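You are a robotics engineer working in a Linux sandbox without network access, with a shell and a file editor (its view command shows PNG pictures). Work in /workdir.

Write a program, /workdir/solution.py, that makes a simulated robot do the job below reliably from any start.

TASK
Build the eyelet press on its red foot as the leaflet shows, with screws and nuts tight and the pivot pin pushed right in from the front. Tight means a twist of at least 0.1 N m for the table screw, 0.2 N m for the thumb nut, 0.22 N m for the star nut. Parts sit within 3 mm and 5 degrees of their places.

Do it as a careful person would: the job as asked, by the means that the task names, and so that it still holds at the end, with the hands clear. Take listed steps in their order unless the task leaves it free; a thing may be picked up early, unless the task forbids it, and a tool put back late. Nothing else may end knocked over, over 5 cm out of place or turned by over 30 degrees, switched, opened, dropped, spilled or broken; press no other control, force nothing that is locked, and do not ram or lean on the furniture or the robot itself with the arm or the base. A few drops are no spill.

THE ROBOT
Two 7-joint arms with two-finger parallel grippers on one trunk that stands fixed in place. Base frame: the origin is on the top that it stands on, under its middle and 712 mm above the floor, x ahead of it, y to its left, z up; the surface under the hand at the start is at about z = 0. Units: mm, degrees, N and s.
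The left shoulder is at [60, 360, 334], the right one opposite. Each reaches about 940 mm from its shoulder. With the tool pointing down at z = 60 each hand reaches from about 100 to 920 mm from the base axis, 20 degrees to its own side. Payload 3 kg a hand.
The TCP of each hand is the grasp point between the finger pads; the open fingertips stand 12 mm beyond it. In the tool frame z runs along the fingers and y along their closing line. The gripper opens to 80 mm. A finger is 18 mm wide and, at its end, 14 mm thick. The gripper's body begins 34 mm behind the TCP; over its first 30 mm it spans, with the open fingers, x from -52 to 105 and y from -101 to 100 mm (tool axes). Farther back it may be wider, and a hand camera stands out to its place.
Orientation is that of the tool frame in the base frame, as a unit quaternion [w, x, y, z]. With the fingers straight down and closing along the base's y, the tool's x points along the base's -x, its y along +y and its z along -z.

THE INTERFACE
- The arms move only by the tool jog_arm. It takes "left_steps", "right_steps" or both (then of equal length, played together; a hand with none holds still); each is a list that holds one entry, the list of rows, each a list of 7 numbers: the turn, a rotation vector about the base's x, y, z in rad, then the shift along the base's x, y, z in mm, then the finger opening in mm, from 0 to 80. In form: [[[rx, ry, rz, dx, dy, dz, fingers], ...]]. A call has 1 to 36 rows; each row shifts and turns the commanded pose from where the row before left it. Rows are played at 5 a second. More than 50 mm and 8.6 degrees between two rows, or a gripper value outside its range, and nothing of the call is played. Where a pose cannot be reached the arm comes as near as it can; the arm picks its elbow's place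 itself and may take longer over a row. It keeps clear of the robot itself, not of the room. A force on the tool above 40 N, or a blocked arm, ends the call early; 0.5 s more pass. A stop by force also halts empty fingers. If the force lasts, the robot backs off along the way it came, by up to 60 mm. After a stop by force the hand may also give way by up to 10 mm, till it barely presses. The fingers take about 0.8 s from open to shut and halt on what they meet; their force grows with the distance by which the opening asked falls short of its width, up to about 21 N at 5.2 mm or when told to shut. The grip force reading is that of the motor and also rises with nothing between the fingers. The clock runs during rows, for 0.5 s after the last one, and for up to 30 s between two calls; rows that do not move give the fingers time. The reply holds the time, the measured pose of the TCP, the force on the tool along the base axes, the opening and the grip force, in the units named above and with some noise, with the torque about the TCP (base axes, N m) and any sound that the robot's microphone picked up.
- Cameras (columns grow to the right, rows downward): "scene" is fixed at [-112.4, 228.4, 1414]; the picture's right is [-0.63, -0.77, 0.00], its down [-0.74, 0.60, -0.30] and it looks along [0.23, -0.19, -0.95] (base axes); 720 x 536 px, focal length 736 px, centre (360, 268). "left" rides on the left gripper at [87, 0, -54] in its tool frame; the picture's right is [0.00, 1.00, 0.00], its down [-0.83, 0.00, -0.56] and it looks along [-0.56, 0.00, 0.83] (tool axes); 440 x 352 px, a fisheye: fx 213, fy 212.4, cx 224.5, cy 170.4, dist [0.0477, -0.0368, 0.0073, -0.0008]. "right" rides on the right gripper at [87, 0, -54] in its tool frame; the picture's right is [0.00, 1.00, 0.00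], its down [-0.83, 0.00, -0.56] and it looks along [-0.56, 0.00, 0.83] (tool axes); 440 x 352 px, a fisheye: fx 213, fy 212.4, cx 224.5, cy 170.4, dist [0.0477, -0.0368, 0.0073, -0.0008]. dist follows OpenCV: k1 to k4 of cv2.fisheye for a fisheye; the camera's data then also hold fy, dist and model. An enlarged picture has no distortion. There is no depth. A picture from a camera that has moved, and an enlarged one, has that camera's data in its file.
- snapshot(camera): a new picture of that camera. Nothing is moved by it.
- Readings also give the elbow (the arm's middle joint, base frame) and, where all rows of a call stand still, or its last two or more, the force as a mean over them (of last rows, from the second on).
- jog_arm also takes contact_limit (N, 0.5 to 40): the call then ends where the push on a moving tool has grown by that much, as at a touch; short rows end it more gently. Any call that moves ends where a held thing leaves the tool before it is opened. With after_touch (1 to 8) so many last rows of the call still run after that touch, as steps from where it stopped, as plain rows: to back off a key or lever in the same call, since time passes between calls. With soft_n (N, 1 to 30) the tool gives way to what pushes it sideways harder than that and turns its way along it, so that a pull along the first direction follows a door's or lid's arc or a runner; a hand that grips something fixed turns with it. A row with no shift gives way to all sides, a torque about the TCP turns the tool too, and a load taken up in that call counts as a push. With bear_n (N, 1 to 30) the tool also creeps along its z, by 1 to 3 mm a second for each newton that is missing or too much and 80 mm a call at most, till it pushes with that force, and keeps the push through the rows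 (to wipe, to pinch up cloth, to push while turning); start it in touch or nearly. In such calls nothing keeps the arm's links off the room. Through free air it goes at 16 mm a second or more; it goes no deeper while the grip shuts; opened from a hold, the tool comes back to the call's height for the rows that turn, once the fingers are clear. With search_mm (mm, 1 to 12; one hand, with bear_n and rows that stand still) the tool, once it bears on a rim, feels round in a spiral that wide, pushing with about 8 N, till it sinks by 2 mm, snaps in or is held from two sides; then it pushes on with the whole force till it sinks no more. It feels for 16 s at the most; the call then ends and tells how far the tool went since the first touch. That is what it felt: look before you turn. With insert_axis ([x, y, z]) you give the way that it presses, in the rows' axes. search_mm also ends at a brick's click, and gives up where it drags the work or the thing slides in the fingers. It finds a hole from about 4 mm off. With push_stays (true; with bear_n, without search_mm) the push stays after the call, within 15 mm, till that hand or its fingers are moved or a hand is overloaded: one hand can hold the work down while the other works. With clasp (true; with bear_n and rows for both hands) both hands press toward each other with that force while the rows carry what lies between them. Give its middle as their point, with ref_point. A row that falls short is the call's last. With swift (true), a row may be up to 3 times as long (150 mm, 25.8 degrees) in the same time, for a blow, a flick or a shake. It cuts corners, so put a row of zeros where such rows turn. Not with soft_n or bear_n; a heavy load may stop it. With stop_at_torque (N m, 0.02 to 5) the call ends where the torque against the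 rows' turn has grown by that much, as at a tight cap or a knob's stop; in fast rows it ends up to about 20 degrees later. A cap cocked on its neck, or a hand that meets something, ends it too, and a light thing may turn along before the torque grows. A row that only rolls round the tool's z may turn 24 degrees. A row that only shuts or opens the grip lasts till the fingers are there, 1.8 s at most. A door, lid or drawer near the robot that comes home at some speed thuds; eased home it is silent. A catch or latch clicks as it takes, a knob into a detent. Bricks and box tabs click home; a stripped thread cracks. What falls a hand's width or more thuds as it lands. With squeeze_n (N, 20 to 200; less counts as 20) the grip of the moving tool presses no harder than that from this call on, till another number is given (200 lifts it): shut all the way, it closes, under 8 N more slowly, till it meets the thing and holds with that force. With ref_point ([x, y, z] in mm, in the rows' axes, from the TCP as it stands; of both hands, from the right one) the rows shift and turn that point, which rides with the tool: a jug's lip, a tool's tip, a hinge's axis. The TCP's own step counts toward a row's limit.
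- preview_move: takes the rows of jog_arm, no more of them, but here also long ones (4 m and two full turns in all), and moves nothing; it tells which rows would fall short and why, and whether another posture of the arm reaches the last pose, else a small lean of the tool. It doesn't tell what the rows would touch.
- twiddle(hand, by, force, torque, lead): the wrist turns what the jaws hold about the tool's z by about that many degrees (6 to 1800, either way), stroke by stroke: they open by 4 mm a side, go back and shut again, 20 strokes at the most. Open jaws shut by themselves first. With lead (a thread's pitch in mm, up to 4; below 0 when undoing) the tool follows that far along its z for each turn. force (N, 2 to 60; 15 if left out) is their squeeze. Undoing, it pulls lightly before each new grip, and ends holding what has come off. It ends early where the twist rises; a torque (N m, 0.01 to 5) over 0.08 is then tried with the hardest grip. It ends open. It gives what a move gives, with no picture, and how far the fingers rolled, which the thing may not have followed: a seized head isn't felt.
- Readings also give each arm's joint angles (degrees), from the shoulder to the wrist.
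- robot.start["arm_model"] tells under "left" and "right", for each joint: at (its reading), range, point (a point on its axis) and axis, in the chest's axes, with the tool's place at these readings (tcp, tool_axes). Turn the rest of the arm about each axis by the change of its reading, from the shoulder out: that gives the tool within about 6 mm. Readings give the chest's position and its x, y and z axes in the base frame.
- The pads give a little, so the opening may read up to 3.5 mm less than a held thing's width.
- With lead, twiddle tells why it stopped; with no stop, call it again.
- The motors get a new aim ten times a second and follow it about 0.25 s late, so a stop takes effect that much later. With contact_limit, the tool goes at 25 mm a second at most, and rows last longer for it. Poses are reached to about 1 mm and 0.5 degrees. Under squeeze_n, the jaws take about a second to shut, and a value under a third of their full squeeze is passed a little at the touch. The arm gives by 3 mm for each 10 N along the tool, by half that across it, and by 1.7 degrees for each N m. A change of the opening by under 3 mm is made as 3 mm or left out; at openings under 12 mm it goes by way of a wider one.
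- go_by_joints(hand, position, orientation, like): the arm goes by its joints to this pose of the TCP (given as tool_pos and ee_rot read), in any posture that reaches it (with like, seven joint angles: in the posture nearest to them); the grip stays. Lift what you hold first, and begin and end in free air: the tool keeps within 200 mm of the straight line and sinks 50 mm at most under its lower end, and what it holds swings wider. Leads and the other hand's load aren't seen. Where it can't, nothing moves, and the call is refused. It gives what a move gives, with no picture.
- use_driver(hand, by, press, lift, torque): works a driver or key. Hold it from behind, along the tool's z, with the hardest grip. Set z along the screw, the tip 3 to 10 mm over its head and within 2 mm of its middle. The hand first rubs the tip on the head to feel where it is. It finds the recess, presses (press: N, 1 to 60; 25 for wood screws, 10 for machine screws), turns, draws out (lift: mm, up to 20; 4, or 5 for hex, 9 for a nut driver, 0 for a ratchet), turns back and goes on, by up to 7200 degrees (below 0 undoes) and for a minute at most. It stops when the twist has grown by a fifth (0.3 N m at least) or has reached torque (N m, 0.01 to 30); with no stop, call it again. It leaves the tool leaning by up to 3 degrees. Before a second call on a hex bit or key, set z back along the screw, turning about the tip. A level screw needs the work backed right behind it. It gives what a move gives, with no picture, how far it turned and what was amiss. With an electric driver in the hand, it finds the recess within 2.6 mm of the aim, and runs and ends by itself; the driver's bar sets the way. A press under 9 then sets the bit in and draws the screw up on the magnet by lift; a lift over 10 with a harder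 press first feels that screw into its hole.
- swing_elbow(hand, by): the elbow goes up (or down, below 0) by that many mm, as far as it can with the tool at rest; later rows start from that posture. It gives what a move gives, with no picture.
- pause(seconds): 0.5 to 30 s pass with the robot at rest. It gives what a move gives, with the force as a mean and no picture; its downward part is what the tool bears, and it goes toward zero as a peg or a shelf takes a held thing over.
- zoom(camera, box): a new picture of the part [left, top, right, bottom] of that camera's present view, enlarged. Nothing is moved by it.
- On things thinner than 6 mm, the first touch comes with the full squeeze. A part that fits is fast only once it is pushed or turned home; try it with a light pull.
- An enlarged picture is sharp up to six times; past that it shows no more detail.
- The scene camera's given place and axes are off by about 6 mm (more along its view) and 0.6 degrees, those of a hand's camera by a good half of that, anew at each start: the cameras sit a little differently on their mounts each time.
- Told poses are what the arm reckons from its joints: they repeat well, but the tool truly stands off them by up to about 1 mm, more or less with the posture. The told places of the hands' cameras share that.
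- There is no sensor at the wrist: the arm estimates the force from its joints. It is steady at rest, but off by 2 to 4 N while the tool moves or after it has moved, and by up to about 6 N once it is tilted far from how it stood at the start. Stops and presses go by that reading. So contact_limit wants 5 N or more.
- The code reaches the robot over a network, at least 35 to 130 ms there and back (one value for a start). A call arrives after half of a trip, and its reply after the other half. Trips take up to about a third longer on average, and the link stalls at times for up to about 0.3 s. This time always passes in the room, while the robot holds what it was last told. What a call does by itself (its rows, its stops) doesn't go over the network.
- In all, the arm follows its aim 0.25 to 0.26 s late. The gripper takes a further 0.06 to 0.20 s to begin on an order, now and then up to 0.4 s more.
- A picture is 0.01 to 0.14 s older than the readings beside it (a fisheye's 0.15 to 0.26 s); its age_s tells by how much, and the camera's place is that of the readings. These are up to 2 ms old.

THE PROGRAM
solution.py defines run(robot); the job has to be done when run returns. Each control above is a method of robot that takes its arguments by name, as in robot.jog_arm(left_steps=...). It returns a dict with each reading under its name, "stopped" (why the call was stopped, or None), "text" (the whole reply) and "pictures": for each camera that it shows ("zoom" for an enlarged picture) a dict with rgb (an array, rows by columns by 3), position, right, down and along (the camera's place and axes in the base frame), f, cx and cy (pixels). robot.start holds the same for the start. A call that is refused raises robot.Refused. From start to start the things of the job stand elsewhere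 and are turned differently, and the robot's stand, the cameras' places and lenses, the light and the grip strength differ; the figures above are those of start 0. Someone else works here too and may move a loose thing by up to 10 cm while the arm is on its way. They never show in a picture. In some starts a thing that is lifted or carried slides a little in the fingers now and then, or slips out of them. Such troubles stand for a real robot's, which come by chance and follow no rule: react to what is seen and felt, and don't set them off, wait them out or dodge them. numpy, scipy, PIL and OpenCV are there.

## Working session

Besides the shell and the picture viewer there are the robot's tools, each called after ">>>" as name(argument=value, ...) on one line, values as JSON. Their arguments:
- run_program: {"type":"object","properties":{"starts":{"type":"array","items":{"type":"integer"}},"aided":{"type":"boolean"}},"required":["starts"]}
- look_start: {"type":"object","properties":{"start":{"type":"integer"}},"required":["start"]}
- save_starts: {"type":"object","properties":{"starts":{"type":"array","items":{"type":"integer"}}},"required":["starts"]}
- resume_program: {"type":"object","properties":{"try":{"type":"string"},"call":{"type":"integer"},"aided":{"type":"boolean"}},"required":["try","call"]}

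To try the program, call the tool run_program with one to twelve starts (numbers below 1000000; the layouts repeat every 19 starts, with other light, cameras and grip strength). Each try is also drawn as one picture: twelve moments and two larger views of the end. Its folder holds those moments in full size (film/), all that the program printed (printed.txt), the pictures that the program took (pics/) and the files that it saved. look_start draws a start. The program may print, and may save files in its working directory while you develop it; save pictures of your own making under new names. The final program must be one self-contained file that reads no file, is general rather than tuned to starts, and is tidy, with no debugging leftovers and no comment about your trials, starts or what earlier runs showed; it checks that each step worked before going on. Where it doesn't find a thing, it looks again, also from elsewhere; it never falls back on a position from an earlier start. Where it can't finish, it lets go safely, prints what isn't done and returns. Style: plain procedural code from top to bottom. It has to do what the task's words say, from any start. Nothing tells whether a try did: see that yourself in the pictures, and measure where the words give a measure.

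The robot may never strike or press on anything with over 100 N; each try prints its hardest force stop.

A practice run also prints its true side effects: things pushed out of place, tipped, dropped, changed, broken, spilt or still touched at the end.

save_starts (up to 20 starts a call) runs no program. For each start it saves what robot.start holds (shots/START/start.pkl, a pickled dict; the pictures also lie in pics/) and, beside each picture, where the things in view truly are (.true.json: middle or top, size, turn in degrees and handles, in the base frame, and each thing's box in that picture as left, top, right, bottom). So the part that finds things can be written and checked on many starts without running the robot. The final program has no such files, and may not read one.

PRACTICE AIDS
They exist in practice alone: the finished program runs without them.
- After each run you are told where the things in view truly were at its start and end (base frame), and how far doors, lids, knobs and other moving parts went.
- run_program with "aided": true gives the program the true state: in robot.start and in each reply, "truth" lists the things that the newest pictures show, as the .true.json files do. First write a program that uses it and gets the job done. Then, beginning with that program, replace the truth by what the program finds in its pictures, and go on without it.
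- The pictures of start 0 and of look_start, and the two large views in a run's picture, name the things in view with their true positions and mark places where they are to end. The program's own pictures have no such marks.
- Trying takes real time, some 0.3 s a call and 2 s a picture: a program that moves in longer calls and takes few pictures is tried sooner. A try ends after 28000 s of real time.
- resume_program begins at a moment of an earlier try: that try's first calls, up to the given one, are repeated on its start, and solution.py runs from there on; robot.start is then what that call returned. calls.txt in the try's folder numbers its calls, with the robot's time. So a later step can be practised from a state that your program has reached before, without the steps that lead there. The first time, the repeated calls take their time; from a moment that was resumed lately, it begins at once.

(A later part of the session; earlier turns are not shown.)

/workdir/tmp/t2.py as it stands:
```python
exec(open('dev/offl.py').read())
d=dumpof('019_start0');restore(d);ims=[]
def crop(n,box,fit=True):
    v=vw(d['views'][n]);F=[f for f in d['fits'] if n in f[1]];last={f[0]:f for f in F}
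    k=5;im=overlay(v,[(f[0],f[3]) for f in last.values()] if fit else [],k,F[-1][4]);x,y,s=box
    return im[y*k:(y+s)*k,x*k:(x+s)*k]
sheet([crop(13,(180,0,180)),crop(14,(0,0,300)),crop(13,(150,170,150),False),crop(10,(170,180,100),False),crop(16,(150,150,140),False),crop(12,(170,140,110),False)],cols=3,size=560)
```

```bash
cd /workdir && cat dev/job.py dev/step.py dev/t2.py dev/debug.py
```

```text
# The leaflet's order: what each part sits on, its seat there, and how far before the seat it first meets something.
SEATS = dict(table=('foot', frame((0, 0, 20)), 0), screw1=('foot', frame((-28, 0, 16)), 12), screw2=('foot', frame((28, 0, 16)), 12),
             anvil=('foot', frame((0, 0, 7.5)), 20.5), guide=('foot', frame((59, 0, 20)), 20.5),
             thumb=('foot', frame((63, 0, 30)), 10.5), tube=('foot', frame((117, 0, 20)), 101.5),
             arm=('foot', frame((0, 0, 80)), 41.5), spring=('arm', frame((0, 0, 22)), 3),
             collar=('foot', frame((117, 0, 102)), 19.5), ram=('arm', frame((0, 0, -31.5)), 79.5),
             star=('foot', frame((117, 0, 110)), 11.5), lever=('arm', frame((50.3, 0, 65)), 25),
             pin=('arm', frame((50.3, -12.7, 65)), 36))
# For each thread: its pitch, the degrees of a stroke, the height of the fingertips, and the height of the part when it is down.
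THREADS = dict(screw1=(1., 240, 29, 10), screw2=(1., 120, 29, 10), thumb=(1., 70, 40.5, 30), star=(1.25, 120, 118, 110))
# For each nut: the twist (N m) that ends a stroke, and the degrees for which the fingers then slip on round it.
NUTS = dict(thumb=(.26, 35), star=(.5, 0))
# Parts that are let go this far above their seats.
RELEASE = dict(tube=16, thumb=6, star=7.8)
# How far before their seats parts may meet further rims.
RIMS = dict(screw1=[4], screw2=[4], tube=[81.7], arm=[21.7], ram=[53.5], pin=[29.2, 16.6])
# How far the things that others sit on may seem off their noted poses: sideways, in height, in tilt and in yaw.
GIVE = dict(foot=(1, .1, .01, .3), arm=(1, 1, .8, .8))
# Moves from the seat that the hand needs room for.
MOVES = dict(tube=[frame((0, 0, 13))], thumb=[frame((0, 0, 4.5))], star=[frame((0, 0, 3))], pin=[frame((0, -41, 0)), LEVEL])


def seat_of(name):
    base, seat, _ = SEATS[name]
    return state['things'][base] @ seat


def aim(hand, name, turn, way):
    """Lines the held part up just before its seat; gives the tool's pose with the part seated."""
    base, _, entry = SEATS[name]
    for _ in range(3):
        views = pictures(hand, seat_of(name)[:3, 3] - way * entry, 50) + check_hold(hand)
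        see_hold(hand, views, (.7, .3, .1, .3, .3, .3))
        seen = settle(base, state['things'][base], views + regard(hand, base, state['things'][base]), GIVE[base])[0]
        target = seen @ SEATS[name][1] @ turn @ inv(state['held'][hand][1])
        ready = frame(-way * (entry + 4)) @ target
        done = alike(tool(hand), ready, 2.5, 1)
        line_up(hand, ready)
        if done:
            break
    return target


def push_home(hand, name, target, way):
    """Moves the part along the way till the tool is at the target; on a rim it feels for the opening. Tells if it got there."""
    def left():
        return (target - tool(hand))[:3, 3] @ way
    release = RELEASE.get(name, 0)
    for _ in range(4):
        advance(hand, way, left() - release + (0 if name == 'tube' else 3))
        if left() < release + 2:
            return True
        if any(abs(left() - rim) < 2.5 for rim in [SEATS[name][2], *RIMS.get(name, [])]):
            jog(hand, [STILL] * 5, bear_n=10, search_mm=4, insert_axis=way.tolist())
        else:
            advance(hand, way, min(left() - release, 12), 15, soft_n=3)
        log('   pushed, left %.1f' % left())
    return left() < release + 2


def stroke(hand, start, degrees, opening, torque=None, beyond=0):
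    """Grips, turns (slowly, if up to a torque), opens and goes back. Gives the degrees turned and whether it was stopped."""
    count = int(np.ceil(degrees / (5 if torque else 20)))
    jog(hand, [[*STILL, 0]])
    stopped = jog(hand, [[0, 0, -np.radians(degrees) / count, 0, 0, 0]] * count + [STILL] * 2,
                  **(dict(stop_at_torque=torque) if torque else {}))
    if stopped and beyond:
        jog(hand, [[0, 0, -np.radians(beyond) / 7, 0, 0, 0]] * 7 + [STILL] * 2)
    turned = (yaw_of(start @ FLIP) - yaw_of(tool(hand) @ FLIP) + 60) % 360 - 60
    log('   stroke %.0f %.2f' % (turned, read(hand, 'ft_torque')[2]), read(hand, 'width'), bool(stopped))
    jog(hand, [[*STILL, opening], STILL, STILL])
    count = int(np.ceil(max(turned, 1) / 20))
    jog(hand, [[0, 0, np.radians(turned) / count, 0, 0, 0]] * count + [STILL])
    glide(hand, start, contact_limit=10)
    return turned, bool(stopped)


def height_over(hand, name, seat, guess):
    """How far above its seat the camera sees a part, or the guess if it doesn't see it well."""
    pose = raised(seat, guess)
    pose, score, _ = settle(name, pose, regard(hand, name, pose), (.5, .5, 3, .01, .01, 30 * (name == 'star') + .01), about=pose)
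    return (pose - seat)[2, 3] if score > .25 else guess


def run_down(name):
    """Turns a screw or nut down its thread with the fingers, stroke by stroke; a nut till it is tight."""
    pitch, degrees, tips, down = THREADS[name]
    seat = raised(seat_of(name), down - SEATS[name][1][2, 3])
    grip, width = frame((0, 0, tips + 12 - down)) @ FLIP, GRIPS[kind(name)][-1][3]
    others = without(state['things'], name)
    places, moves = [(0, seat @ frame(yaw=yaw)) for yaw in range(0, 360, 5)], [frame(yaw=-turn) for turn in np.linspace(0, degrees, 7)]
    plans = [plan for plan in (reach(hand, name, places, grip, width - 3, scenes_for(hand, others), moves) for hand in HANDS) if plan]
    if not plans:
        raise Trouble(f'no way to turn the {name}')
    plan = min(plans, key=lambda plan: plan['cost'])
    log(short(plan))
    hand, opening = plan['hand'], width + 9
    set_fingers(hand, opening)
    go_to_top(plan)
    go_in(plan, plan['bend'])
    shift = seen_shift(hand, 'foot', seat[:3, 3])
    start, seat = shift @ plan['place'] @ grip, shift @ seat
    line_up(hand, raised(start, 18), .4)
    if advance(hand, -UP, 18 if name in NUTS else 22, 6):
        start = raised(start, (tool(hand) - start)[2, 3] + .8)
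    if abs(start[2, 3] - tips - 12) > 3:
        raise Trouble(f'the fingers met something at the {name}')
    line_up(hand, start, .4)
    height, stops = height_over(hand, name, seat, 5), 0
    for count in range(int(360 * (height / pitch + 4) / degrees) + 4):
        turned, stopped = stroke(hand, start, degrees, opening, *(NUTS.get(name, ()) if height < 1.2 else ()))
        stops = stops + 1 if stopped else 0
        height -= pitch * turned / 360
        if count % 4 == 3 and (height > 0 or name in NUTS):
            height = height_over(hand, name, seat, height)
        log('   height %.1f' % height)
        if stops == 3 or height < -1 and name not in NUTS:
            break
    done = height_over(hand, name, seat, 2) < 1.2 and (name not in NUTS or stops == 3)
    state['things'][name] = raised(seat_of(name), down - SEATS[name][1][2, 3])
    withdraw(plan, name)
    if not done:
        raise Trouble(f'the {name} did not go down its thread')


def upright(grip):
    return grip[2, 2] < -.99


def rests_at(name):
    """The pose of a part that has just been put in."""
    return raised(seat_of(name), RELEASE[name] if name in NUTS else 0)


def seen_at(name, place, views):
    pose, score, sight = settle(name, place, views, (1.5, 2, 2, 2))
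    return sight > .1 and score > (.15 if name == 'spring' else .25) and alike(pose, place, 6, 6)


def check_seat(name, views):
    """Notes the part as built in if these views, or closer ones, show it in its place."""
    place = state['things'][name]
    if not (views and seen_at(name, place, views)):
        views = close_views(name, place)
        if not seen_at(name, place, views):
            if not confirm(name, views, (4, 6, 4, 4)):
                del state['things'][name]
            raise Trouble(f'the {name} is not in its seat')
    state['placed'].append(name)


def mount(name):
    """Fetches a part and puts it in its seat."""
    for _, place in equals(name, rests_at(name)):
        if name in state['things'] and alike(state['things'][name], place, 2.5, 9):
            state['things'][name] = place
            return check_seat(name, [])
    entry, moves = SEATS[name][2], MOVES.get(name, [LEVEL])
    way = seat_of(name)[:3, 1] if name == 'pin' else -UP
    rise, goals = 25 if name == 'pin' else max(25, entry + 6) - moves[0][2, 3], equals(name, seat_of(name))
    hand = holder(name) or fetch(name, goals, moves, rise, upright if name in NUTS else None)
    mark('held ' + name)
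    plan = bring(hand, goals, moves, rise)
    careful(hand, frame(-way * (entry + 5)) @ plan['place'] @ inv(state['held'][hand][1]), 2)
    turn = inv(seat_of(name)) @ plan['place']
    target = aim(hand, name, turn, way)
    if not push_home(hand, name, target, way) or slipped_out(hand):
        glide(hand, frame(-way * (entry + 5 + (tool(hand) - target)[:3, 3] @ way)) @ tool(hand), 5, contact_limit=25)
        raise Trouble(f'the {name} did not go home')
    if name == 'pin':
        advance(hand, way, 5, 16)
    log('left', (target - tool(hand))[:3, 3] @ way)
    let_go(hand)
    state['things'][name] = rests_at(name) @ turn
    check_seat(name, withdraw(plan, name))


def clear_ground(name):
    """Moves the parts away that would be hard to take once this one is built in."""
    later = list(SEATS)[list(SEATS).index(name) + 1:]
    for other in later:
        future = {**state['things'], name: seat_of(name)}
        if other in UPRIGHT and cKDTree(points_of({name: future[name]})[:, :2]).query(future[other][:2, 3])[0] < 150:
            if not plan_aside(other, future, 30):
                set_aside(other, 55)


def back_off(hand):
    """Takes the hand back into free air the way it came; a thing that has slipped out is looked for under it."""
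    plan, lost = state['plans'].pop(hand, None), slipped_out(hand) and state['held'].pop(hand)
    if plan:
        if tool(hand)[2, 3] < plan['bend'][2, 3]:
            glide(hand, raised(tool(hand), (plan['bend'] - tool(hand))[2, 3]), 5, contact_limit=20)
        for pose in [*plan['corners'], plan['top']]:
            if pose[2, 3] > tool(hand)[2, 3] - 10:
                glide(hand, frame((pose - tool(hand))[:3, 3]) @ tool(hand), 5, 2, contact_limit=20)
    if lost:
        name, state['tried'] = lost[0], None
        set_fingers(hand, 60)
        places = [state['origins'][name], *([rests_at(name)] if name in SEATS else [])]
        state['things'][name] = min(places, key=lambda place: np.linalg.norm((place - tool(hand))[:2, 3]))
        if not confirm(name, regard(hand, name, state['things'][name]), (4, .2, .01, 5)):
            del state['things'][name]


def recover(trouble, attempt):
    """After a step that went wrong: hands clear, a thing that is still held put down if need be, and a new look round."""
    for hand in HANDS:
        back_off(hand)
    if isinstance(trouble, Blocked) and state['tried']:
        state['failed'].append(state['tried'])
    state['tried'] = None
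    for hand, (name, _) in list(state['held'].items()):
        if attempt % 2 == 0 and name in UPRIGHT:
            put_down(hand, free_places(name, state['things']))
    if not state['held']:
        refresh()


def persist(action, name):
    """Does a step; where it goes wrong, it is tried again."""
    trouble = None
    for attempt in range(6):
        try:
            if trouble:
                recover(trouble, attempt)
            return action(name)
        except (Trouble, state['robot'].Refused) as caught:
            trouble = caught
            print(f'{name}: {trouble}')
            log('TROUBLE', action.__name__, name, trouble)
            mark('trouble')
    raise Trouble(f'gave up on the {name}')


STEPS = [(mount, 'table'), (mount, 'screw1'), (mount, 'screw2'), (run_down, 'screw2'), (run_down, 'screw1'),
         (drive, 'screw1'), (drive, 'screw2'), (put_back, 'driver'), (mount, 'anvil'), (mount, 'guide'),
         (mount, 'thumb'), (run_down, 'thumb'), (mount, 'tube'), (clear_ground, 'arm'), (mount, 'arm'), (mount, 'spring'), (mount, 'collar'),
         (mount, 'ram'), (mount, 'star'), (run_down, 'star'), (mount, 'lever'), (mount, 'pin')]
ONLY = list(range(22))
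traced('plan_move', 'take', 'bring', 'aim', 'push_home', 'set_down', 'make_room', 'slide', 'plan_slide', 'hand_over', 'refresh')
def run(robot):
    try:
        if 'BLOB' in globals(): resume(robot, BLOB)
        else: begin(robot); take_stock(); mark('stock')
        state.setdefault('step', 0); state['step'] = globals().get('STEP', state['step'])
        for index, (action, name) in enumerate(STEPS):
            if index < state['step'] or index not in globals().get('ONLY', range(99)): continue
            try: persist(action, name)
            except Trouble as e:
                print(e)
                if state['held'] or name not in ('star', 'anvil', 'collar', 'guide'): raise
                if name == 'star': ONLY.remove(19)
            state['step'] = index + 1; mark(action.__name__ + ' ' + name)
        for hand in HANDS: park(hand)
        print('DONE')
    except Exception: log(traceback.format_exc()); print('FAILED', traceback.format_exc()[-100:])
    finish()


# ---- development only ----
import pickle, time, functools, traceback, warnings; warnings.simplefilter("ignore")
np.set_printoptions(precision=2, suppress=True, linewidth=170)
LOG = open('log.txt', 'w'); VIEWS = []; T0 = time.time(); CALLS = [0]
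def log(*a): print('[%d %.0fs]' % (CALLS[0], state.get('reading', {}).get('clock', 0)), *a, file=LOG, flush=True)
def pp(T): return '(%.1f %.1f %.1f | %.1f %.1f %.1f)' % (*T[:3, 3], *Rotation.from_matrix(T[:3, :3]).as_euler('ZYX', degrees=True))
def short(a):
    if isinstance(a, np.ndarray): return pp(a) if a.shape == (4, 4) else str(a) if a.size < 9 else '<arr>'
    if isinstance(a, (list, tuple)): return '[' + ' '.join(short(x) for x in a) + ']' if len(a) < 9 else '<%d>' % len(a)
    if isinstance(a, dict) and 'grip' in a: return '<%s tilt %.0f cost %.0f %.0f wait %.0f at %s top %s>' % (a['hand'], np.degrees(np.arcsin(a['grip'][2, 0])), a['cost'], a.get('total', 0), a['wait'][0], pp(a['place'] @ a['grip'] @ FLIP), a['top'][:3, 3].round())
    if isinstance(a, dict): return '<view>' if 'tone' in a else '{' + ' '.join(f'{k}={short(v)}' for k, v in a.items()) + '}' if len(a) < 9 and 'tree' not in a else '<dict>'
    return '%.2f' % a if isinstance(a, float) else str(a)
def traced(*names):
    for n in names:
        def wrap(f):
            @functools.wraps(f)
            def g(*a, **k):
                t = time.process_time()
                try: r = f(*a, **k)
                except Exception as e: log(f.__name__, *map(short, a), 'RAISED', repr(e)); raise
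                log(f.__name__, *map(short, a), short(k) if k else '', '->', short(r), 'cpu %.1f' % (time.process_time() - t)); return r
            return g
        globals()[n] = wrap(globals()[n])
_ask, _make_view, _look = ask, make_view, look
def ask(control, **k):
    try: r = _ask(control, **k)
    except state['robot'].Refused as e: log('REFUSED', control, str(e)[:200]); raise
    CALLS[0] += 1
    extra = [l for l in r['text'].split('\n') if l and not l.startswith(('left_', 'right_', 'chest', 'clock', 'stops so far', 'left joints allow', 'right joints allow'))]
    if control != 'zoom' and control != 'snapshot' and (extra or r.get('stopped')): log('  >', control, ' / '.join(extra)[:400])
    return r
def make_view(camera, picture): return dict(_make_view(camera, picture), rgb=picture['rgb'])
def look(*a):
    v = _look(*a)
    if v:
        v['n'] = len(VIEWS); w = {k: x for k, x in v.items() if k not in ('tone', 'rgb')}
        VIEWS.append(dict(w, jpg=cv2.imencode('.webp', v['rgb'], [cv2.IMWRITE_WEBP_QUALITY, 97])[1], call=CALLS[0]))
    return v
def snapshot_state():
    s = {k: v for k, v in state.items() if k not in ('robot', 'reading', 'lens', 'rated')}
    s['lens'] = {c: {k: v for k, v in l.items() if k != 'rgb'} | dict(shape=l['rgb'].shape) for c, l in state['lens'].items()}
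    return pickle.loads(pickle.dumps(s))
MARKS = []
def mark(tag): MARKS.append((tag, CALLS[0], snapshot_state())); log('MARK', tag)
def finish():
    mark('end'); pickle.dump(dict(views=VIEWS, marks=MARKS, fits=FITS), open('dump.pkl', 'wb'))
    log('real %.0f cpu %.0f' % (time.time() - T0, time.process_time()))

_settle = settle
QUIET = [0]
def settle(name, pose, views, spread, *a, **k):
    r = _settle(name, pose, views, spread, *a, **k)
    if not QUIET[0]:
        d = difference(pose, r[0]); R = k['about'][:3, :3] if k.get('about') is not None else np.eye(3)
        log('   fit', name, [v.get('n') for v in views], 'hold' if k.get('about') is not None else '', 'd', d[3:] @ R, np.degrees(d[:3] @ R), 'score %.2f sight %.2f' % r[1:])
        FITS.append((name, [v.get('n') for v in views], pose, r[0], k.get('things') or all_things(), CALLS[0]))
    return r
FITS = []
_find = find
def find(*a, **k):
    QUIET[0] += 1
    try: r = _find(*a, **k)
    finally: QUIET[0] -= 1
    for n in a[0]:
        R = sorted([x for x in state['rated'] if x[1] == n], key=lambda x: -x[0])
        log('   found', n, 'MISSING' if n in r else pp(state['things'][n]), ' '.join('%.2f' % x[0] + ('*' if n not in r and np.linalg.norm((x[2] - state['things'][n])[:3, 3]) < 10 else '') for x in R))
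    return r
def resume(robot, blob):
    import base64, zlib
    CALLS[0] = FIRST_CALL
    state.update(pickle.loads(zlib.decompress(base64.b64decode(blob))), robot=robot, reading=dict(robot.start))
    for l in state['lens'].values(): l['rgb'] = np.zeros(l['shape'], np.uint8)
```

```bash
cd /workdir && cat dev/mod.py dev/parts.py dev/fit.py dev/see.py
```

```text
def disc(width, x=0., y=0., sides=36):
    a = np.arange(sides) * 2 * np.pi / sides
    return np.c_[x + width / 2 * np.cos(a), y + width / 2 * np.sin(a)]


def oblong(length, width, x=0., y=0., corner=0., steps=5):
    outline = []
    for k, (sx, sy) in enumerate([(1, 1), (-1, 1), (-1, -1), (1, -1)]):
        for a in (k + np.linspace(0, 1, steps if corner else 1)) * np.pi / 2:
            outline.append([x + sx * (length / 2 - corner) + corner * np.cos(a),
                            y + sy * (width / 2 - corner) + corner * np.sin(a)])
    return np.array(outline)


def prism(outline, low, high, use='tbs', at=np.eye(4), weight=1., taper=1.):
    """A piece of a model. Its edges in use: t(op), b(ottom), s(ides); h marks a hole's rim or a line."""
    ring = np.asarray(outline, float)
    return dict(lower=np.c_[ring, np.full(len(ring), low)], upper=np.c_[ring * taper, np.full(len(ring), high)],
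                use=use, at=at, weight=weight)


def hole(outline, height, at=np.eye(4), weight=2.):
    return prism(outline, height, height, 'th', at, weight)


def lathed(at, *steps):
    """The pieces of a round thing, from its (place along the axis, width, edges in use up to there)."""
    return [prism(disc(a[1]), a[0], b[0], b[2], at, taper=b[1] / a[1]) for a, b in zip(steps, steps[1:])]


def between(a, b, gap):
    """Points from a to b, ends included, no farther apart than the gap."""
    return np.linspace(a, b, 1 + int(np.ceil(np.linalg.norm(b - a, axis=-1).max() / gap)))


def edges_of(piece):
    """Rows of point, direction, the two faces' normals, whether only an outline shows, and length."""
    lower, upper, use = piece['lower'], piece['upper'], piece['use']
    side = np.roll(lower, -1, 0) - lower
    up = np.array([0, 0, 1.])
    out = unit(np.cross(side, upper - lower))
    gap = np.clip(np.linalg.norm(side, axis=1).sum() / 70, .8, 6)
    rows = []
    for i in range(len(lower)):
        following = (i + 1) % len(lower)
        for mark, a, b, one, two in (('t', upper[i], upper[following], up, up if 'h' in use else out[i]),
                                     ('b', lower[i], lower[following], -up, out[i]),
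                                     ('s', lower[i], upper[i], out[i - 1], out[i])):
            length = np.linalg.norm(b - a)
            count = int(np.clip(length / gap, 1, 20 if mark == 's' else 60))
            for s in (np.arange(count) + .5) / count if mark in use else ():
                rows.append([*(a + s * (b - a)), *unit(b - a), *one, *two, mark == 's' and one @ two > .8, length / count])
    return np.array(rows).reshape(-1, 14)


def skin_of(piece, gap):
    """Points all over a piece's surface."""
    lower, upper = piece['lower'], piece['upper']
    both = np.stack([lower, upper], 1)
    rims = np.concatenate([between(a, b, gap)[:-1] for a, b in zip(both, np.roll(both, -1, 0))])
    stations = [lower.mean(0), rims[:, 0], rims[:, 1], upper.mean(0)]
    points = np.concatenate([between(a, b, gap).reshape(-1, 3) for a, b in zip(stations, stations[1:])])
    points = np.r_[rims[:, 1], rims[:, 0], points]
    return carry(piece['at'], points[np.unique(np.round(points / (.7 * gap)), axis=0, return_index=True)[1]])


def ball_round(points):
    middle = (points.min(0) + points.max(0)) / 2
    return np.r_[middle, np.linalg.norm(points - middle, axis=1).max()]


def build(*pieces, gap=3.):
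    """A model: its edges, the planes that bound each solid piece, and its skin. The first piece gives its colour."""
    rows, planes, skin = [], [], []
    for piece in pieces:
        edges, at = edges_of(piece), piece['at']
        rows.append(np.c_[carry(at, edges[:, :3]), (edges[:, 3:12].reshape(-1, 3) @ at[:3, :3].T).reshape(-1, 9),
                          edges[:, 12], edges[:, 13] * piece['weight']])
        if 'h' not in piece['use']:
            normals = np.r_[disc(2, sides=16) @ np.eye(2, 3), [[0, 0, 1], [0, 0, -1]]]
            low, high = ((piece[end] @ normals.T).max(0) for end in ('lower', 'upper'))
            reach = np.r_[np.minimum(low, high)[:16] - .3, high[16] - .2, low[17] - .2]
            reach[:16] -= .007 * (reach[0] + reach[8]) * (len(piece['lower']) > 30)
            planes.append(np.c_[normals, -reach] @ inv(at))
            skin.append(skin_of(piece, gap))
    rows = np.concatenate(rows)
    return dict(points=rows[:, :3], along=rows[:, 3:6], face1=rows[:, 6:9], face2=rows[:, 9:12], smooth=rows[:, 12] > 0,
                weight=rows[:, 13], planes=np.array(planes), skin=np.concatenate(skin),
                patch=skin[0][::1 + len(skin[0]) // 150], balls=np.array([ball_round(part) for part in skin]))
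SIDEWAYS, OTHER_SIDE, LENGTHWAYS = frame(roll=90), frame(roll=-90), frame(tilt=90)
SHEET, CAGE = frame(tilt=-63.2), frame((0, 0, 265), tilt=-90)
CHEEK = [[34.3, 22], [66.3, 22], [66.3, 71], [59.3, 78], [41.3, 78], [34.3, 71]]
STAR = disc(2, sides=48) * (17.25 + 1.93 * np.cos(np.arange(48) * np.pi / 4))[:, None]
MODELS = dict(
    foot=build(prism(oblong(194, 84, 50, 0, 12), 1, 19), prism(oblong(190, 80, 50), 19, 20, ''), hole(disc(10.3), 20),
               *[hole(disc(5.8, x), 20) for x in (-28, 28)],
               *[prism(disc(10.4, x, side * y), 20, 24.3, 't', weight=.3) for x, y in ((-33, 35), (137, 31)) for side in (1, -1)],
               prism(disc(6.1, 63), 20, 40.4, 's'), prism(oblong(20, 20, 117), 20, 98.5, 'bs', weight=2),
               prism(oblong(16.5, 16.5, 117), 98.5, 101.7, 't'), prism(disc(8, 117), 101.7, 121.2, 's'), gap=4),
    tray=build(prism(oblong(199, 148), 0, 8, 'tb'), prism(oblong(90.7, 32, -50, 52, 4), 8, 17.5, 't'),
               prism(oblong(32, 32, 22.2, 52, 4), 8, 19.8, 't'), hole(disc(10.4, 22.2, 52), 19.8),
               prism(oblong(32, 32, 72.1, 52, 4), 8, 37.5, 't'), prism(oblong(11.7, 23.8, -24), 8, 13, 't'),
               *[prism(oblong(7.3, 6, x, y), 8, 20.5, 't') for x in (61.5, 78) for y in (-36.5, -50.3)], gap=5),
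    leaflet=build(prism(oblong(54, 123, 46, -134, 7), -1, 0, 't', SHEET, 2), prism(oblong(297, 420, 148.5), -2, 0, 't', SHEET),
                  *[hole(oblong(88, 80, 141 + 88 * row, 80 * column), 0, SHEET, .5) for row in (0, 1) for column in range(-2, 3)],
                  *[hole(oblong(88, width, 53, y), 0, SHEET, .5) for width, y in ((80, 160), (160, 40), (160, -120))], gap=10),
    fan=build(prism(disc(40, 10, -75), 40, 42, '', CAGE),
              *lathed(CAGE, (-5, 200, ''), (28, 268, ''), (38, 268, 'tb'), (73, 185, 't'), (81, 90, 't')),
              prism(disc(100), -110, -5, 's', CAGE), prism(disc(205, -10), 0, 22, 't'),
              prism(disc(60, 40), 22, 220, ''), prism(disc(70, -62), 22, 55, ''), gap=12),
    driver=build(*lathed(LENGTHWAYS, (-25, 24.8, ''), (-8, 25.5, 'bs'), (-3, 23, 's'), (0, 16, 'st')),
                 *lathed(LENGTHWAYS, (-103, 18, ''), (-100, 26, 'bs'), (-95, 31, 's'), (-88, 32.5, 'st'), (-58, 32.5, 's'),
                         (-40, 29.5, 's'), (-25, 24.8, 's')),
                 prism(disc(6), 0, 86, 'st', LENGTHWAYS), *lathed(LENGTHWAYS, (86, 5.6, ''), (97, 5.4, 's'), (101, 1.5, 's'))),
    table=build(prism(oblong(80, 54, corner=4.2), 0, 8), hole(disc(10.9), 8), *[hole(disc(6.65, x), 8) for x in (-28, 28)]),
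    screw=build(prism(disc(11), 18, 21.3), prism(disc(5.9), 1, 18, 's'), prism(disc(9), 21.3, 22, ''), prism(disc(4), 0, 1, ''), gap=2),
    anvil=build(prism(disc(20), 20.5, 30), prism(disc(9.8), 0, 20.5, 's'), prism(disc(5), 30, 34, 't', weight=.3)),
    guide=build(prism(oblong(36, 48, corner=2), 0, 10), prism(oblong(5, 48, -15.5), 10, 18, 'ts'), hole(disc(6.6, 4), 10)),
    thumb=build(prism(disc(25.8), 6.8, 16), prism(disc(15), 0, 6.8, 'bs'), hole(disc(6.3), 16)),
    tube=build(prism(oblong(32, 32, corner=3.4), 0, 60), hole(oblong(20.9, 20.9), 60)),
    arm=build(prism(oblong(156, 34, 59, 0, 7.8), 0, 21.6), hole(oblong(20.6, 20.6, 117), 21.6), hole(disc(13), 22),
              prism(disc(30.9, sides=12), 21.6, 24.6, 't'), prism(CHEEK, 6.7, 12.7, at=SIDEWAYS),
              prism(CHEEK, -12.7, -6.7, at=SIDEWAYS), prism(oblong(3, 13.4, 35.8), 22, 56.9, 't'),
              hole(disc(8.8, 50.3, 65), 12.7, SIDEWAYS), hole(disc(8.8, 50.3, -65), 12.7, OTHER_SIDE)),
    spring=build(prism(disc(22.6), 0, 26)),
    collar=build(prism(disc(32), 0, 8), hole(disc(9), 8)),
    ram=build(prism(disc(22), 79.5, 88), prism(disc(11.8), 0, 79.5, 's')),
    star=build(prism(STAR, 5, 16), prism(disc(18), 0, 5, 'bs'), hole(disc(8.5), 16)),
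    lever=build(prism(disc(17.6), -130, -76, 'bs', LENGTHWAYS), prism(oblong(64, 11.8, -44), -7, 7, 'tb'),
                prism([[-8, -12], [8, -12], [12, -8], [12, 8], [8, 12], [-8, 12], [-12, 8], [-12, -8]], -5.9, 5.9, at=SIDEWAYS),
                hole(disc(9), 5.9, SIDEWAYS), hole(disc(9), 5.9, OTHER_SIDE)),
    pin=build(prism(disc(19), 0, 12, at=SIDEWAYS), prism(disc(8), -36, 0, 's', SIDEWAYS)),
)
NEUTRAL = (-.05, .03)
COLOURS = dict(leaflet=((-1.3, -.4), (.15, .7), (.02, .3)), fan=((-.7, .2), (-.7, -.15), (-.2, .05)),
               foot=((-1.3, -.7), (.4, .7), (.15, .35)), arm=((-1.35, -.7), (.35, .65), (.12, .3)),
               tray=((-.9, -.2), (.55, 1.1), (-.25, -.05)), driver=((-.9, -.2), (-.8, -.3), (-.05, .2)),
               table=((-.95, -.4), (0, .18), NEUTRAL), collar=((-.95, -.4), (0, .18), NEUTRAL),
               screw=((-1, -.2), (0, .25), NEUTRAL), ram=((-.9, -.2), (0, .2), NEUTRAL),
               guide=((-.6, .3), (0, .22), NEUTRAL), spring=((-1.3, -.6), (-.55, -.25), (-.03, .08)),
               anvil=((-1.15, -.4), (.6, 1.15), (-.27, -.1)), thumb=((-1.15, -.4), (.6, 1.15), (-.27, -.1)),
               pin=((-.8, -.2), (.9, 1.3), (-.45, -.28)), tube=((-1.6, -.8), (-.08, .1), NEUTRAL),
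               star=((-1.6, -.85), (-.08, .1), NEUTRAL), lever=((-1.7, -.95), (-.08, .1), NEUTRAL))
LEVEL, ALL_ROUND = np.eye(4), range(0, 360, 4)
UPRIGHT = dict(foot=[(LEVEL, ALL_ROUND)], tray=[(LEVEL, ALL_ROUND)], leaflet=[(LEVEL, range(-20, 21, 2))],
               fan=[(LEVEL, range(-30, 51, 5))], driver=[(frame((0, 0, 12.3), tilt=3.5), range(0, 360, 3))],
               table=[(LEVEL, range(0, 180, 6))], guide=[(LEVEL, range(0, 360, 9))], tube=[(LEVEL, range(0, 90, 10))],
               arm=[(LEVEL, ALL_ROUND)], star=[(LEVEL, range(0, 60, 12))], anvil=[(LEVEL, [0]), (frame((0, 0, 8)), [0])],
               lever=[(frame((0, 0, height), tilt=-1.3), ALL_ROUND) for height in (12.3, 20.3)],
               **{name: [(LEVEL, [0])] for name in ('thumb', 'spring', 'collar')})
SURE = dict(leaflet=.28, fan=.28, tray=.28, driver=.27, spring=.33)
def project(view, points):
    """Pixels of points that are given in the camera's frame."""
    return points[..., :2] / np.maximum(points[..., 2:], 1.) * view['f'] + view['centre']


def hidden(points, eye, planes):
    """Which points have a solid between them and the eye."""
    if not len(planes) or not len(points):
        return np.zeros(len(points), bool)
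    start = planes[..., :3] @ points.T + planes[..., 3:]
    slope = (planes[..., :3] @ eye + planes[..., 3])[..., None] - start
    cut = -start / np.where(np.abs(slope) < 1e-9, 1e-9, slope)
    enter = np.where(slope <= -1e-9, cut, 0).max(1)
    leave = np.where(slope > -1e-9, cut, 1).min(1)
    return (leave > enter).any(0)


def in_sight(model, view, to_camera, blockers=None):
    """Indices of the model's edge samples that the picture shows; blockers are planes in the camera's frame."""
    eye = inv(to_camera)[:3, 3]
    ray = unit(eye - model['points'])
    one, two = dot(ray, model['face1']), dot(ray, model['face2'])
    seen = np.where(model['smooth'], one * two < 0, np.maximum(one, two) > .05)
    points = carry(to_camera, model['points'])
    pixels = project(view, points)
    seen &= (points[:, 2] > 20) & (pixels > 4).all(1) & (pixels < view['size'] - 4).all(1)
    seen &= np.abs(dot(ray, model['along'])) < .985
    index = np.flatnonzero(seen)
    index = index[~hidden(model['points'][index], eye, model['planes'])]
    if blockers is not None:
        index = index[~hidden(points[index], np.zeros(3), blockers)]
    return index


def edge_profiles(model, view, to_camera, index, reach):
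    """Pixels and normals of the samples, and the edge strength along each normal, a pixel a step."""
    pixels = project(view, carry(to_camera, model['points'][index]))
    ahead = project(view, carry(to_camera, model['points'][index] + .1 * model['along'][index]))
    along = unit(ahead - pixels)
    normal = along[:, ::-1] * [1, -1]
    line = pixels[:, None] - .5 + np.arange(-reach - 2, reach + 3)[:, None] * normal[:, None]
    colours = sum(cv2.remap(view['tone'], (line + s * along[:, None]).astype(np.float32), None, cv2.INTER_LINEAR,
                            borderMode=cv2.BORDER_REPLICATE) for s in (-2, 0, 2)) / 3
    return pixels, normal, np.linalg.norm(colours[:, 2:] - colours[:, :-2], axis=2) / view['grain']


def nearest_edges(strength, reach):
    """For each profile, the offset and the sureness of its likeliest edge."""
    left, mid, right = strength[:, :-2], strength[:, 1:-1], strength[:, 2:]
    offsets = np.arange(-reach, reach + 1)
    sure = np.where((mid >= left) & (mid > right), mid * mid / (mid * mid + 30), 0)
    merit = sure * np.minimum(mid, 60) ** .3 / (1 + (1.5 * offsets / reach) ** 2)
    pick = np.arange(len(mid)), merit.argmax(1)
    shift = .5 * (left[pick] - right[pick]) / np.minimum(left[pick] - 2 * mid[pick] + right[pick], -1e-6)
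    return offsets[pick[1]] + np.clip(shift, -.5, .5), sure[pick]


def rough_fit(model, views, placed, spread):
    """Of many unknowns drawn within the spread, those that lay most of the model on edges."""
    best, samples = np.zeros(len(spread)), []
    steps = [placed(.1 * e) for e in np.eye(len(best))]
    for k, (view, to_camera) in enumerate(zip(views, placed(best))):
        index = in_sight(model, view, to_camera, view.get('blockers'))
        if len(index) >= 8:
            index = index[::1 + len(index) // 150]
            pixels, normal, _ = edge_profiles(model, view, to_camera, index, 1)
            slopes = 10 * np.array([project(view, carry(step[k], model['points'][index])) - pixels for step in steps])
            kinds = np.round(np.arctan2(normal[:, 1], normal[:, 0]) * 8 / np.pi).astype(int) % 8
            samples.append((np.array(list(edge_maps(view, 1).values())), kinds, pixels, slopes, model['weight'][index]))
    for share in (1, .5, .25, .1):
        tries = np.r_[[best], best + share * spread * state['chance'].normal(size=(600, len(best)))]
        merit = -.01 * dot(tries / spread, tries / spread)
        for maps, kinds, pixels, slopes, weight in samples:
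            spots = np.clip(pixels + np.tensordot(tries, slopes, 1), 0, np.array(maps.shape[:0:-1]) - 1).astype(int)
            merit += maps[kinds, spots[..., 1], spots[..., 0]] @ weight / weight.sum() / len(samples)
        best = tries[merit.argmax()]
    return best


def fit(model, views, placed, spread, reaches=None):
    """The unknowns that lay the model's edges on the pictures' edges.

    placed(x) gives the model's pose in each view's camera frame; spread is how far each unknown may be from 0.
    Edges are sought within each of the reaches (pixels) in turn, or without them within the whole spread.
    """
    spread = np.array(spread, float)
    x = np.zeros(len(spread)) if reaches else rough_fit(model, views, placed, spread)
    for reach in reaches or (5, 4, 3, 2, 2):
        matches = []
        for view, to_camera in zip(views, placed(x)):
            index = in_sight(model, view, to_camera, view.get('blockers'))
            if len(index) < 8:
                matches.append((np.zeros((0, 3)), np.zeros((0, 2)), np.zeros(0), np.zeros(0)))
                continue
            pixels, normal, strength = edge_profiles(model, view, to_camera, index, reach)
            offset, sure = nearest_edges(strength, reach)
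            weight = model['weight'][index]
            matches.append((model['points'][index], normal, dot(normal, pixels) + offset, sure * weight / weight.mean()))

        def misses(values):
            return np.concatenate([dot(m[1], project(view, carry(to_camera, m[0]))) - m[2]
                                   for m, view, to_camera in zip(matches, views, placed(values))])
        weight = np.concatenate([m[3] for m in matches])
        miss = misses(x)
        slopes = np.array([(misses(x + 1e-3 * e) - miss) * 1e3 for e in np.eye(len(x))]).T
        step = np.zeros(len(x))
        for scale in np.maximum(reach * np.array([.6, .4, .3, .2, .2]), .7):
            w = weight / (1 + ((miss + slopes @ step) / scale) ** 2) ** 2 / (9 + scale ** 2)
            step = -np.linalg.solve(slopes.T @ (slopes * w[:, None]) + np.diag(spread ** -2),
                                    slopes.T @ (w * miss) + x / spread ** 2)
        x = x + step
    return x
def camera_pose(picture):
    pose = frame(picture['position'])
    pose[:3, :3] = Rotation.from_matrix(np.array([picture[k] for k in ('right', 'down', 'along')]).T).as_matrix()
    return pose


def make_view(camera, picture):
    """A picture with what the searches and fits need of it."""
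    tone = cv2.GaussianBlur(np.log(picture['rgb'].astype(np.float32) + 25), (0, 0), .9)
    pixels = tone[::4, ::4].reshape(-1, 3)
    light = pixels.sum(1)
    white = np.median(pixels[(light >= np.quantile(light, .6)) & (light <= np.quantile(light, .95))], axis=0)
    state['whites'][camera].append(white)
    usual = np.median(state['whites'][camera][:30], axis=0)
    white = white if np.ptp(white - usual) < .12 else usual
    grain = np.quantile(np.linalg.norm(tone[::3, 2:] - tone[::3, :-2], axis=2), .35)
    return dict(camera=camera, told=camera_pose(picture), f=picture['f'], centre=np.array([picture['cx'], picture['cy']]), tone=tone,
                size=np.array(tone.shape[1::-1]), white=white, grain=max(.003, float(grain)))


def eye_of(view):
    return view['told'] @ state['mount'][view['camera']]


def colours_of(view, pixels=None):
    """Lightness, warmth and redness against the picture's white."""
    tone = view['tone'] if pixels is None else view['tone'][pixels[:, 1], pixels[:, 0]]
    return (tone - view['white']) @ np.float32([[1 / 3, 1, .5], [1 / 3, 0, -1], [1 / 3, -1, .5]])


def colour_match(name, colours):
    low, high = np.float32(COLOURS[name.rstrip('12')]).T
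    off = np.maximum(np.maximum(low - colours, colours - high), 0) / np.float32([.25, .12, .1])
    return np.exp(-.5 * dot(off, off))


def edge_maps(view, spread):
    """How clearly each pixel lies near an edge that runs in each of eight directions."""
    dx, dy = (cv2.Sobel(view['tone'], cv2.CV_32F, *order) / (4 * view['grain']) for order in ((1, 0), (0, 1)))
    xx, yy, xy = dot(dx, dx), dot(dy, dy), dot(dx, dy)
    power = xx + yy
    ridge = power / (power + 60) * (power > .6 * cv2.dilate(power, np.ones((5, 5))))
    double = np.arctan2(2 * xy, xx - yy)
    disk = cv2.getStructuringElement(cv2.MORPH_ELLIPSE, (2 * spread + 1,) * 2)
    maps = [cv2.dilate(ridge * np.clip(2.5 * np.cos(double - np.float32(k * np.pi / 4)) - 1.3, 0, 1), disk) for k in range(8)]
    return {kind: m - .7 * cv2.blur(m, (12 * spread + 1,) * 2) for kind, m in enumerate(maps)}


def unbounded(view):
    return dict(view, size=view['size'] + 4000, centre=view['centre'] + 2000)


def suggest(view, half, wanted, step):
    """For each (name, resting pose, yaws), the likeliest poses within a square of the top round the view's aim."""
    eye, centre, reach, count = eye_of(view), view['aim'] * [1, 1, 0], 75, int(half / step)
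    to_camera, size = inv(eye), 2 * count + 1
    maps = edge_maps(view, int(max(1, round(.75 * step * view['f'] / carry(to_camera, centre)[2]))))
    lens = np.array([[view['f'], 0, view['centre'][0] - .5], [0, view['f'], view['centre'][1] - .5], [0, 0, 1]])
    corner, colours, layers, found = centre - np.array([1, 1, 0]) * (count + reach) * step, colours_of(view), {}, []

    def tally(kinds, points):
        levels = np.round(points[:, 2] / (5 * step)) * 5 * step
        points = points + (points - eye[:3, 3]) * ((levels - points[:, 2]) / (points[:, 2] - eye[2, 3]))[:, None]
        offsets = np.clip(np.round((points - centre)[:, :2] / step).astype(int) + reach, 0, 2 * reach)
        total = np.zeros((size, size), np.float32)
        for kind, level, (i, j) in zip(kinds, levels.tolist(), offsets.tolist()):
            if (kind, level) not in layers:
                warp = lens @ (to_camera @ np.array([[step, 0, 0, 0], [0, step, 0, 0], [*corner[:2], level, 1]]).T)[:3]
                layers[kind, level] = cv2.warpPerspective(maps[kind], warp, (size + 2 * reach,) * 2,
                                                          flags=cv2.WARP_INVERSE_MAP | cv2.INTER_LINEAR)
            total += layers[kind, level][j:j + size, i:i + size]
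        return total / len(points)
    for name, rest, yaws in wanted:
        model = model_of(name)
        maps[name] = cv2.blur(colour_match(name, colours), (3, 3))
        centred = frame(-ball_round(carry(rest, model['skin']))[:3] * [1, 1, 0]) @ rest
        probes = model['patch'][np.linspace(0, len(model['patch']) - 1, 10).astype(int)]
        best, best_yaw = np.zeros((2, size, size), np.float32)
        for yaw in yaws:
            pose = frame(centre, yaw) @ centred
            tint = np.minimum(1, 1.5 * tally([name] * 10, carry(pose, probes)))
            if tint.max() < .7:
                continue
            index = in_sight(model, unbounded(view), to_camera @ pose)
            if len(index) < 12:
                continue
            total = np.cumsum(model['weight'][index])
            index = index[np.searchsorted(total, (np.arange(72) + .5) / 72 * total[-1])]
            points = model['points'][index]
            along = np.subtract(*project(view, carry(to_camera @ pose, [points + model['along'][index], points])))
            kinds = np.round(np.arctan2(-along[:, 0], along[:, 1]) * 8 / np.pi).astype(int) % 8
            votes = tint * tally(kinds.tolist(), carry(pose, points))
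            best_yaw[votes > best] = yaw
            best = np.maximum(best, votes)
        peaks = np.argwhere((best == cv2.dilate(best, np.ones((11, 11)))) & (best > max(.14, .75 * best.max())))
        for j, i in sorted(peaks, key=lambda peak: -best[tuple(peak)])[:3]:
            found.append((best[j, i], name, frame(centre + (np.array([i, j, count]) - count) * step, best_yaw[j, i]) @ centred))
    return found


def evidence(name, pose, view, colour_share):
    """How well a picture bears out the thing at this pose, from 0 to 1, and the share of it that is in sight."""
    model, to_camera = model_of(name), inv(eye_of(view)) @ pose
    index = in_sight(model, view, to_camera, view['blockers'])
    patch = carry(to_camera, model['patch'])
    pixels = project(view, patch[~hidden(patch, np.zeros(3), view['blockers'])]).astype(int)
    pixels = pixels[(pixels >= 0).all(1) & (pixels < view['size']).all(1)]
    if len(index) < 12 or len(pixels) < 12:
        return 0., 0.
    weight = model['weight'][index]
    _, normal, strength = edge_profiles(model, view, to_camera, index, 8)
    peaks = np.where(strength > .8 * cv2.dilate(strength, np.ones((1, 5))), strength ** 2 / (strength ** 2 + 30), 0)
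    hits = cv2.dilate(peaks, np.ones((1, 3)))
    support = hits[:, 9] - .5 * hits[:, [1, 3, 15, 17]].mean(1)
    overall = weight @ support / weight.sum()
    facing = weight * (disc(2, sides=8)[:4] @ normal.T) ** 8 / weight.sum()
    weakest = ((facing @ support + .02 * overall) / (facing.sum(1) + .02)).min()
    colour = np.median(colours_of(view, pixels), axis=0)
    share = weight.sum() / model['weight'][in_sight(model, unbounded(view), to_camera)].sum()
    return max(0., overall + weakest) / 2 * (1 - colour_share * (1 - colour_match(name, colour)) if colour_share else 1), share
```

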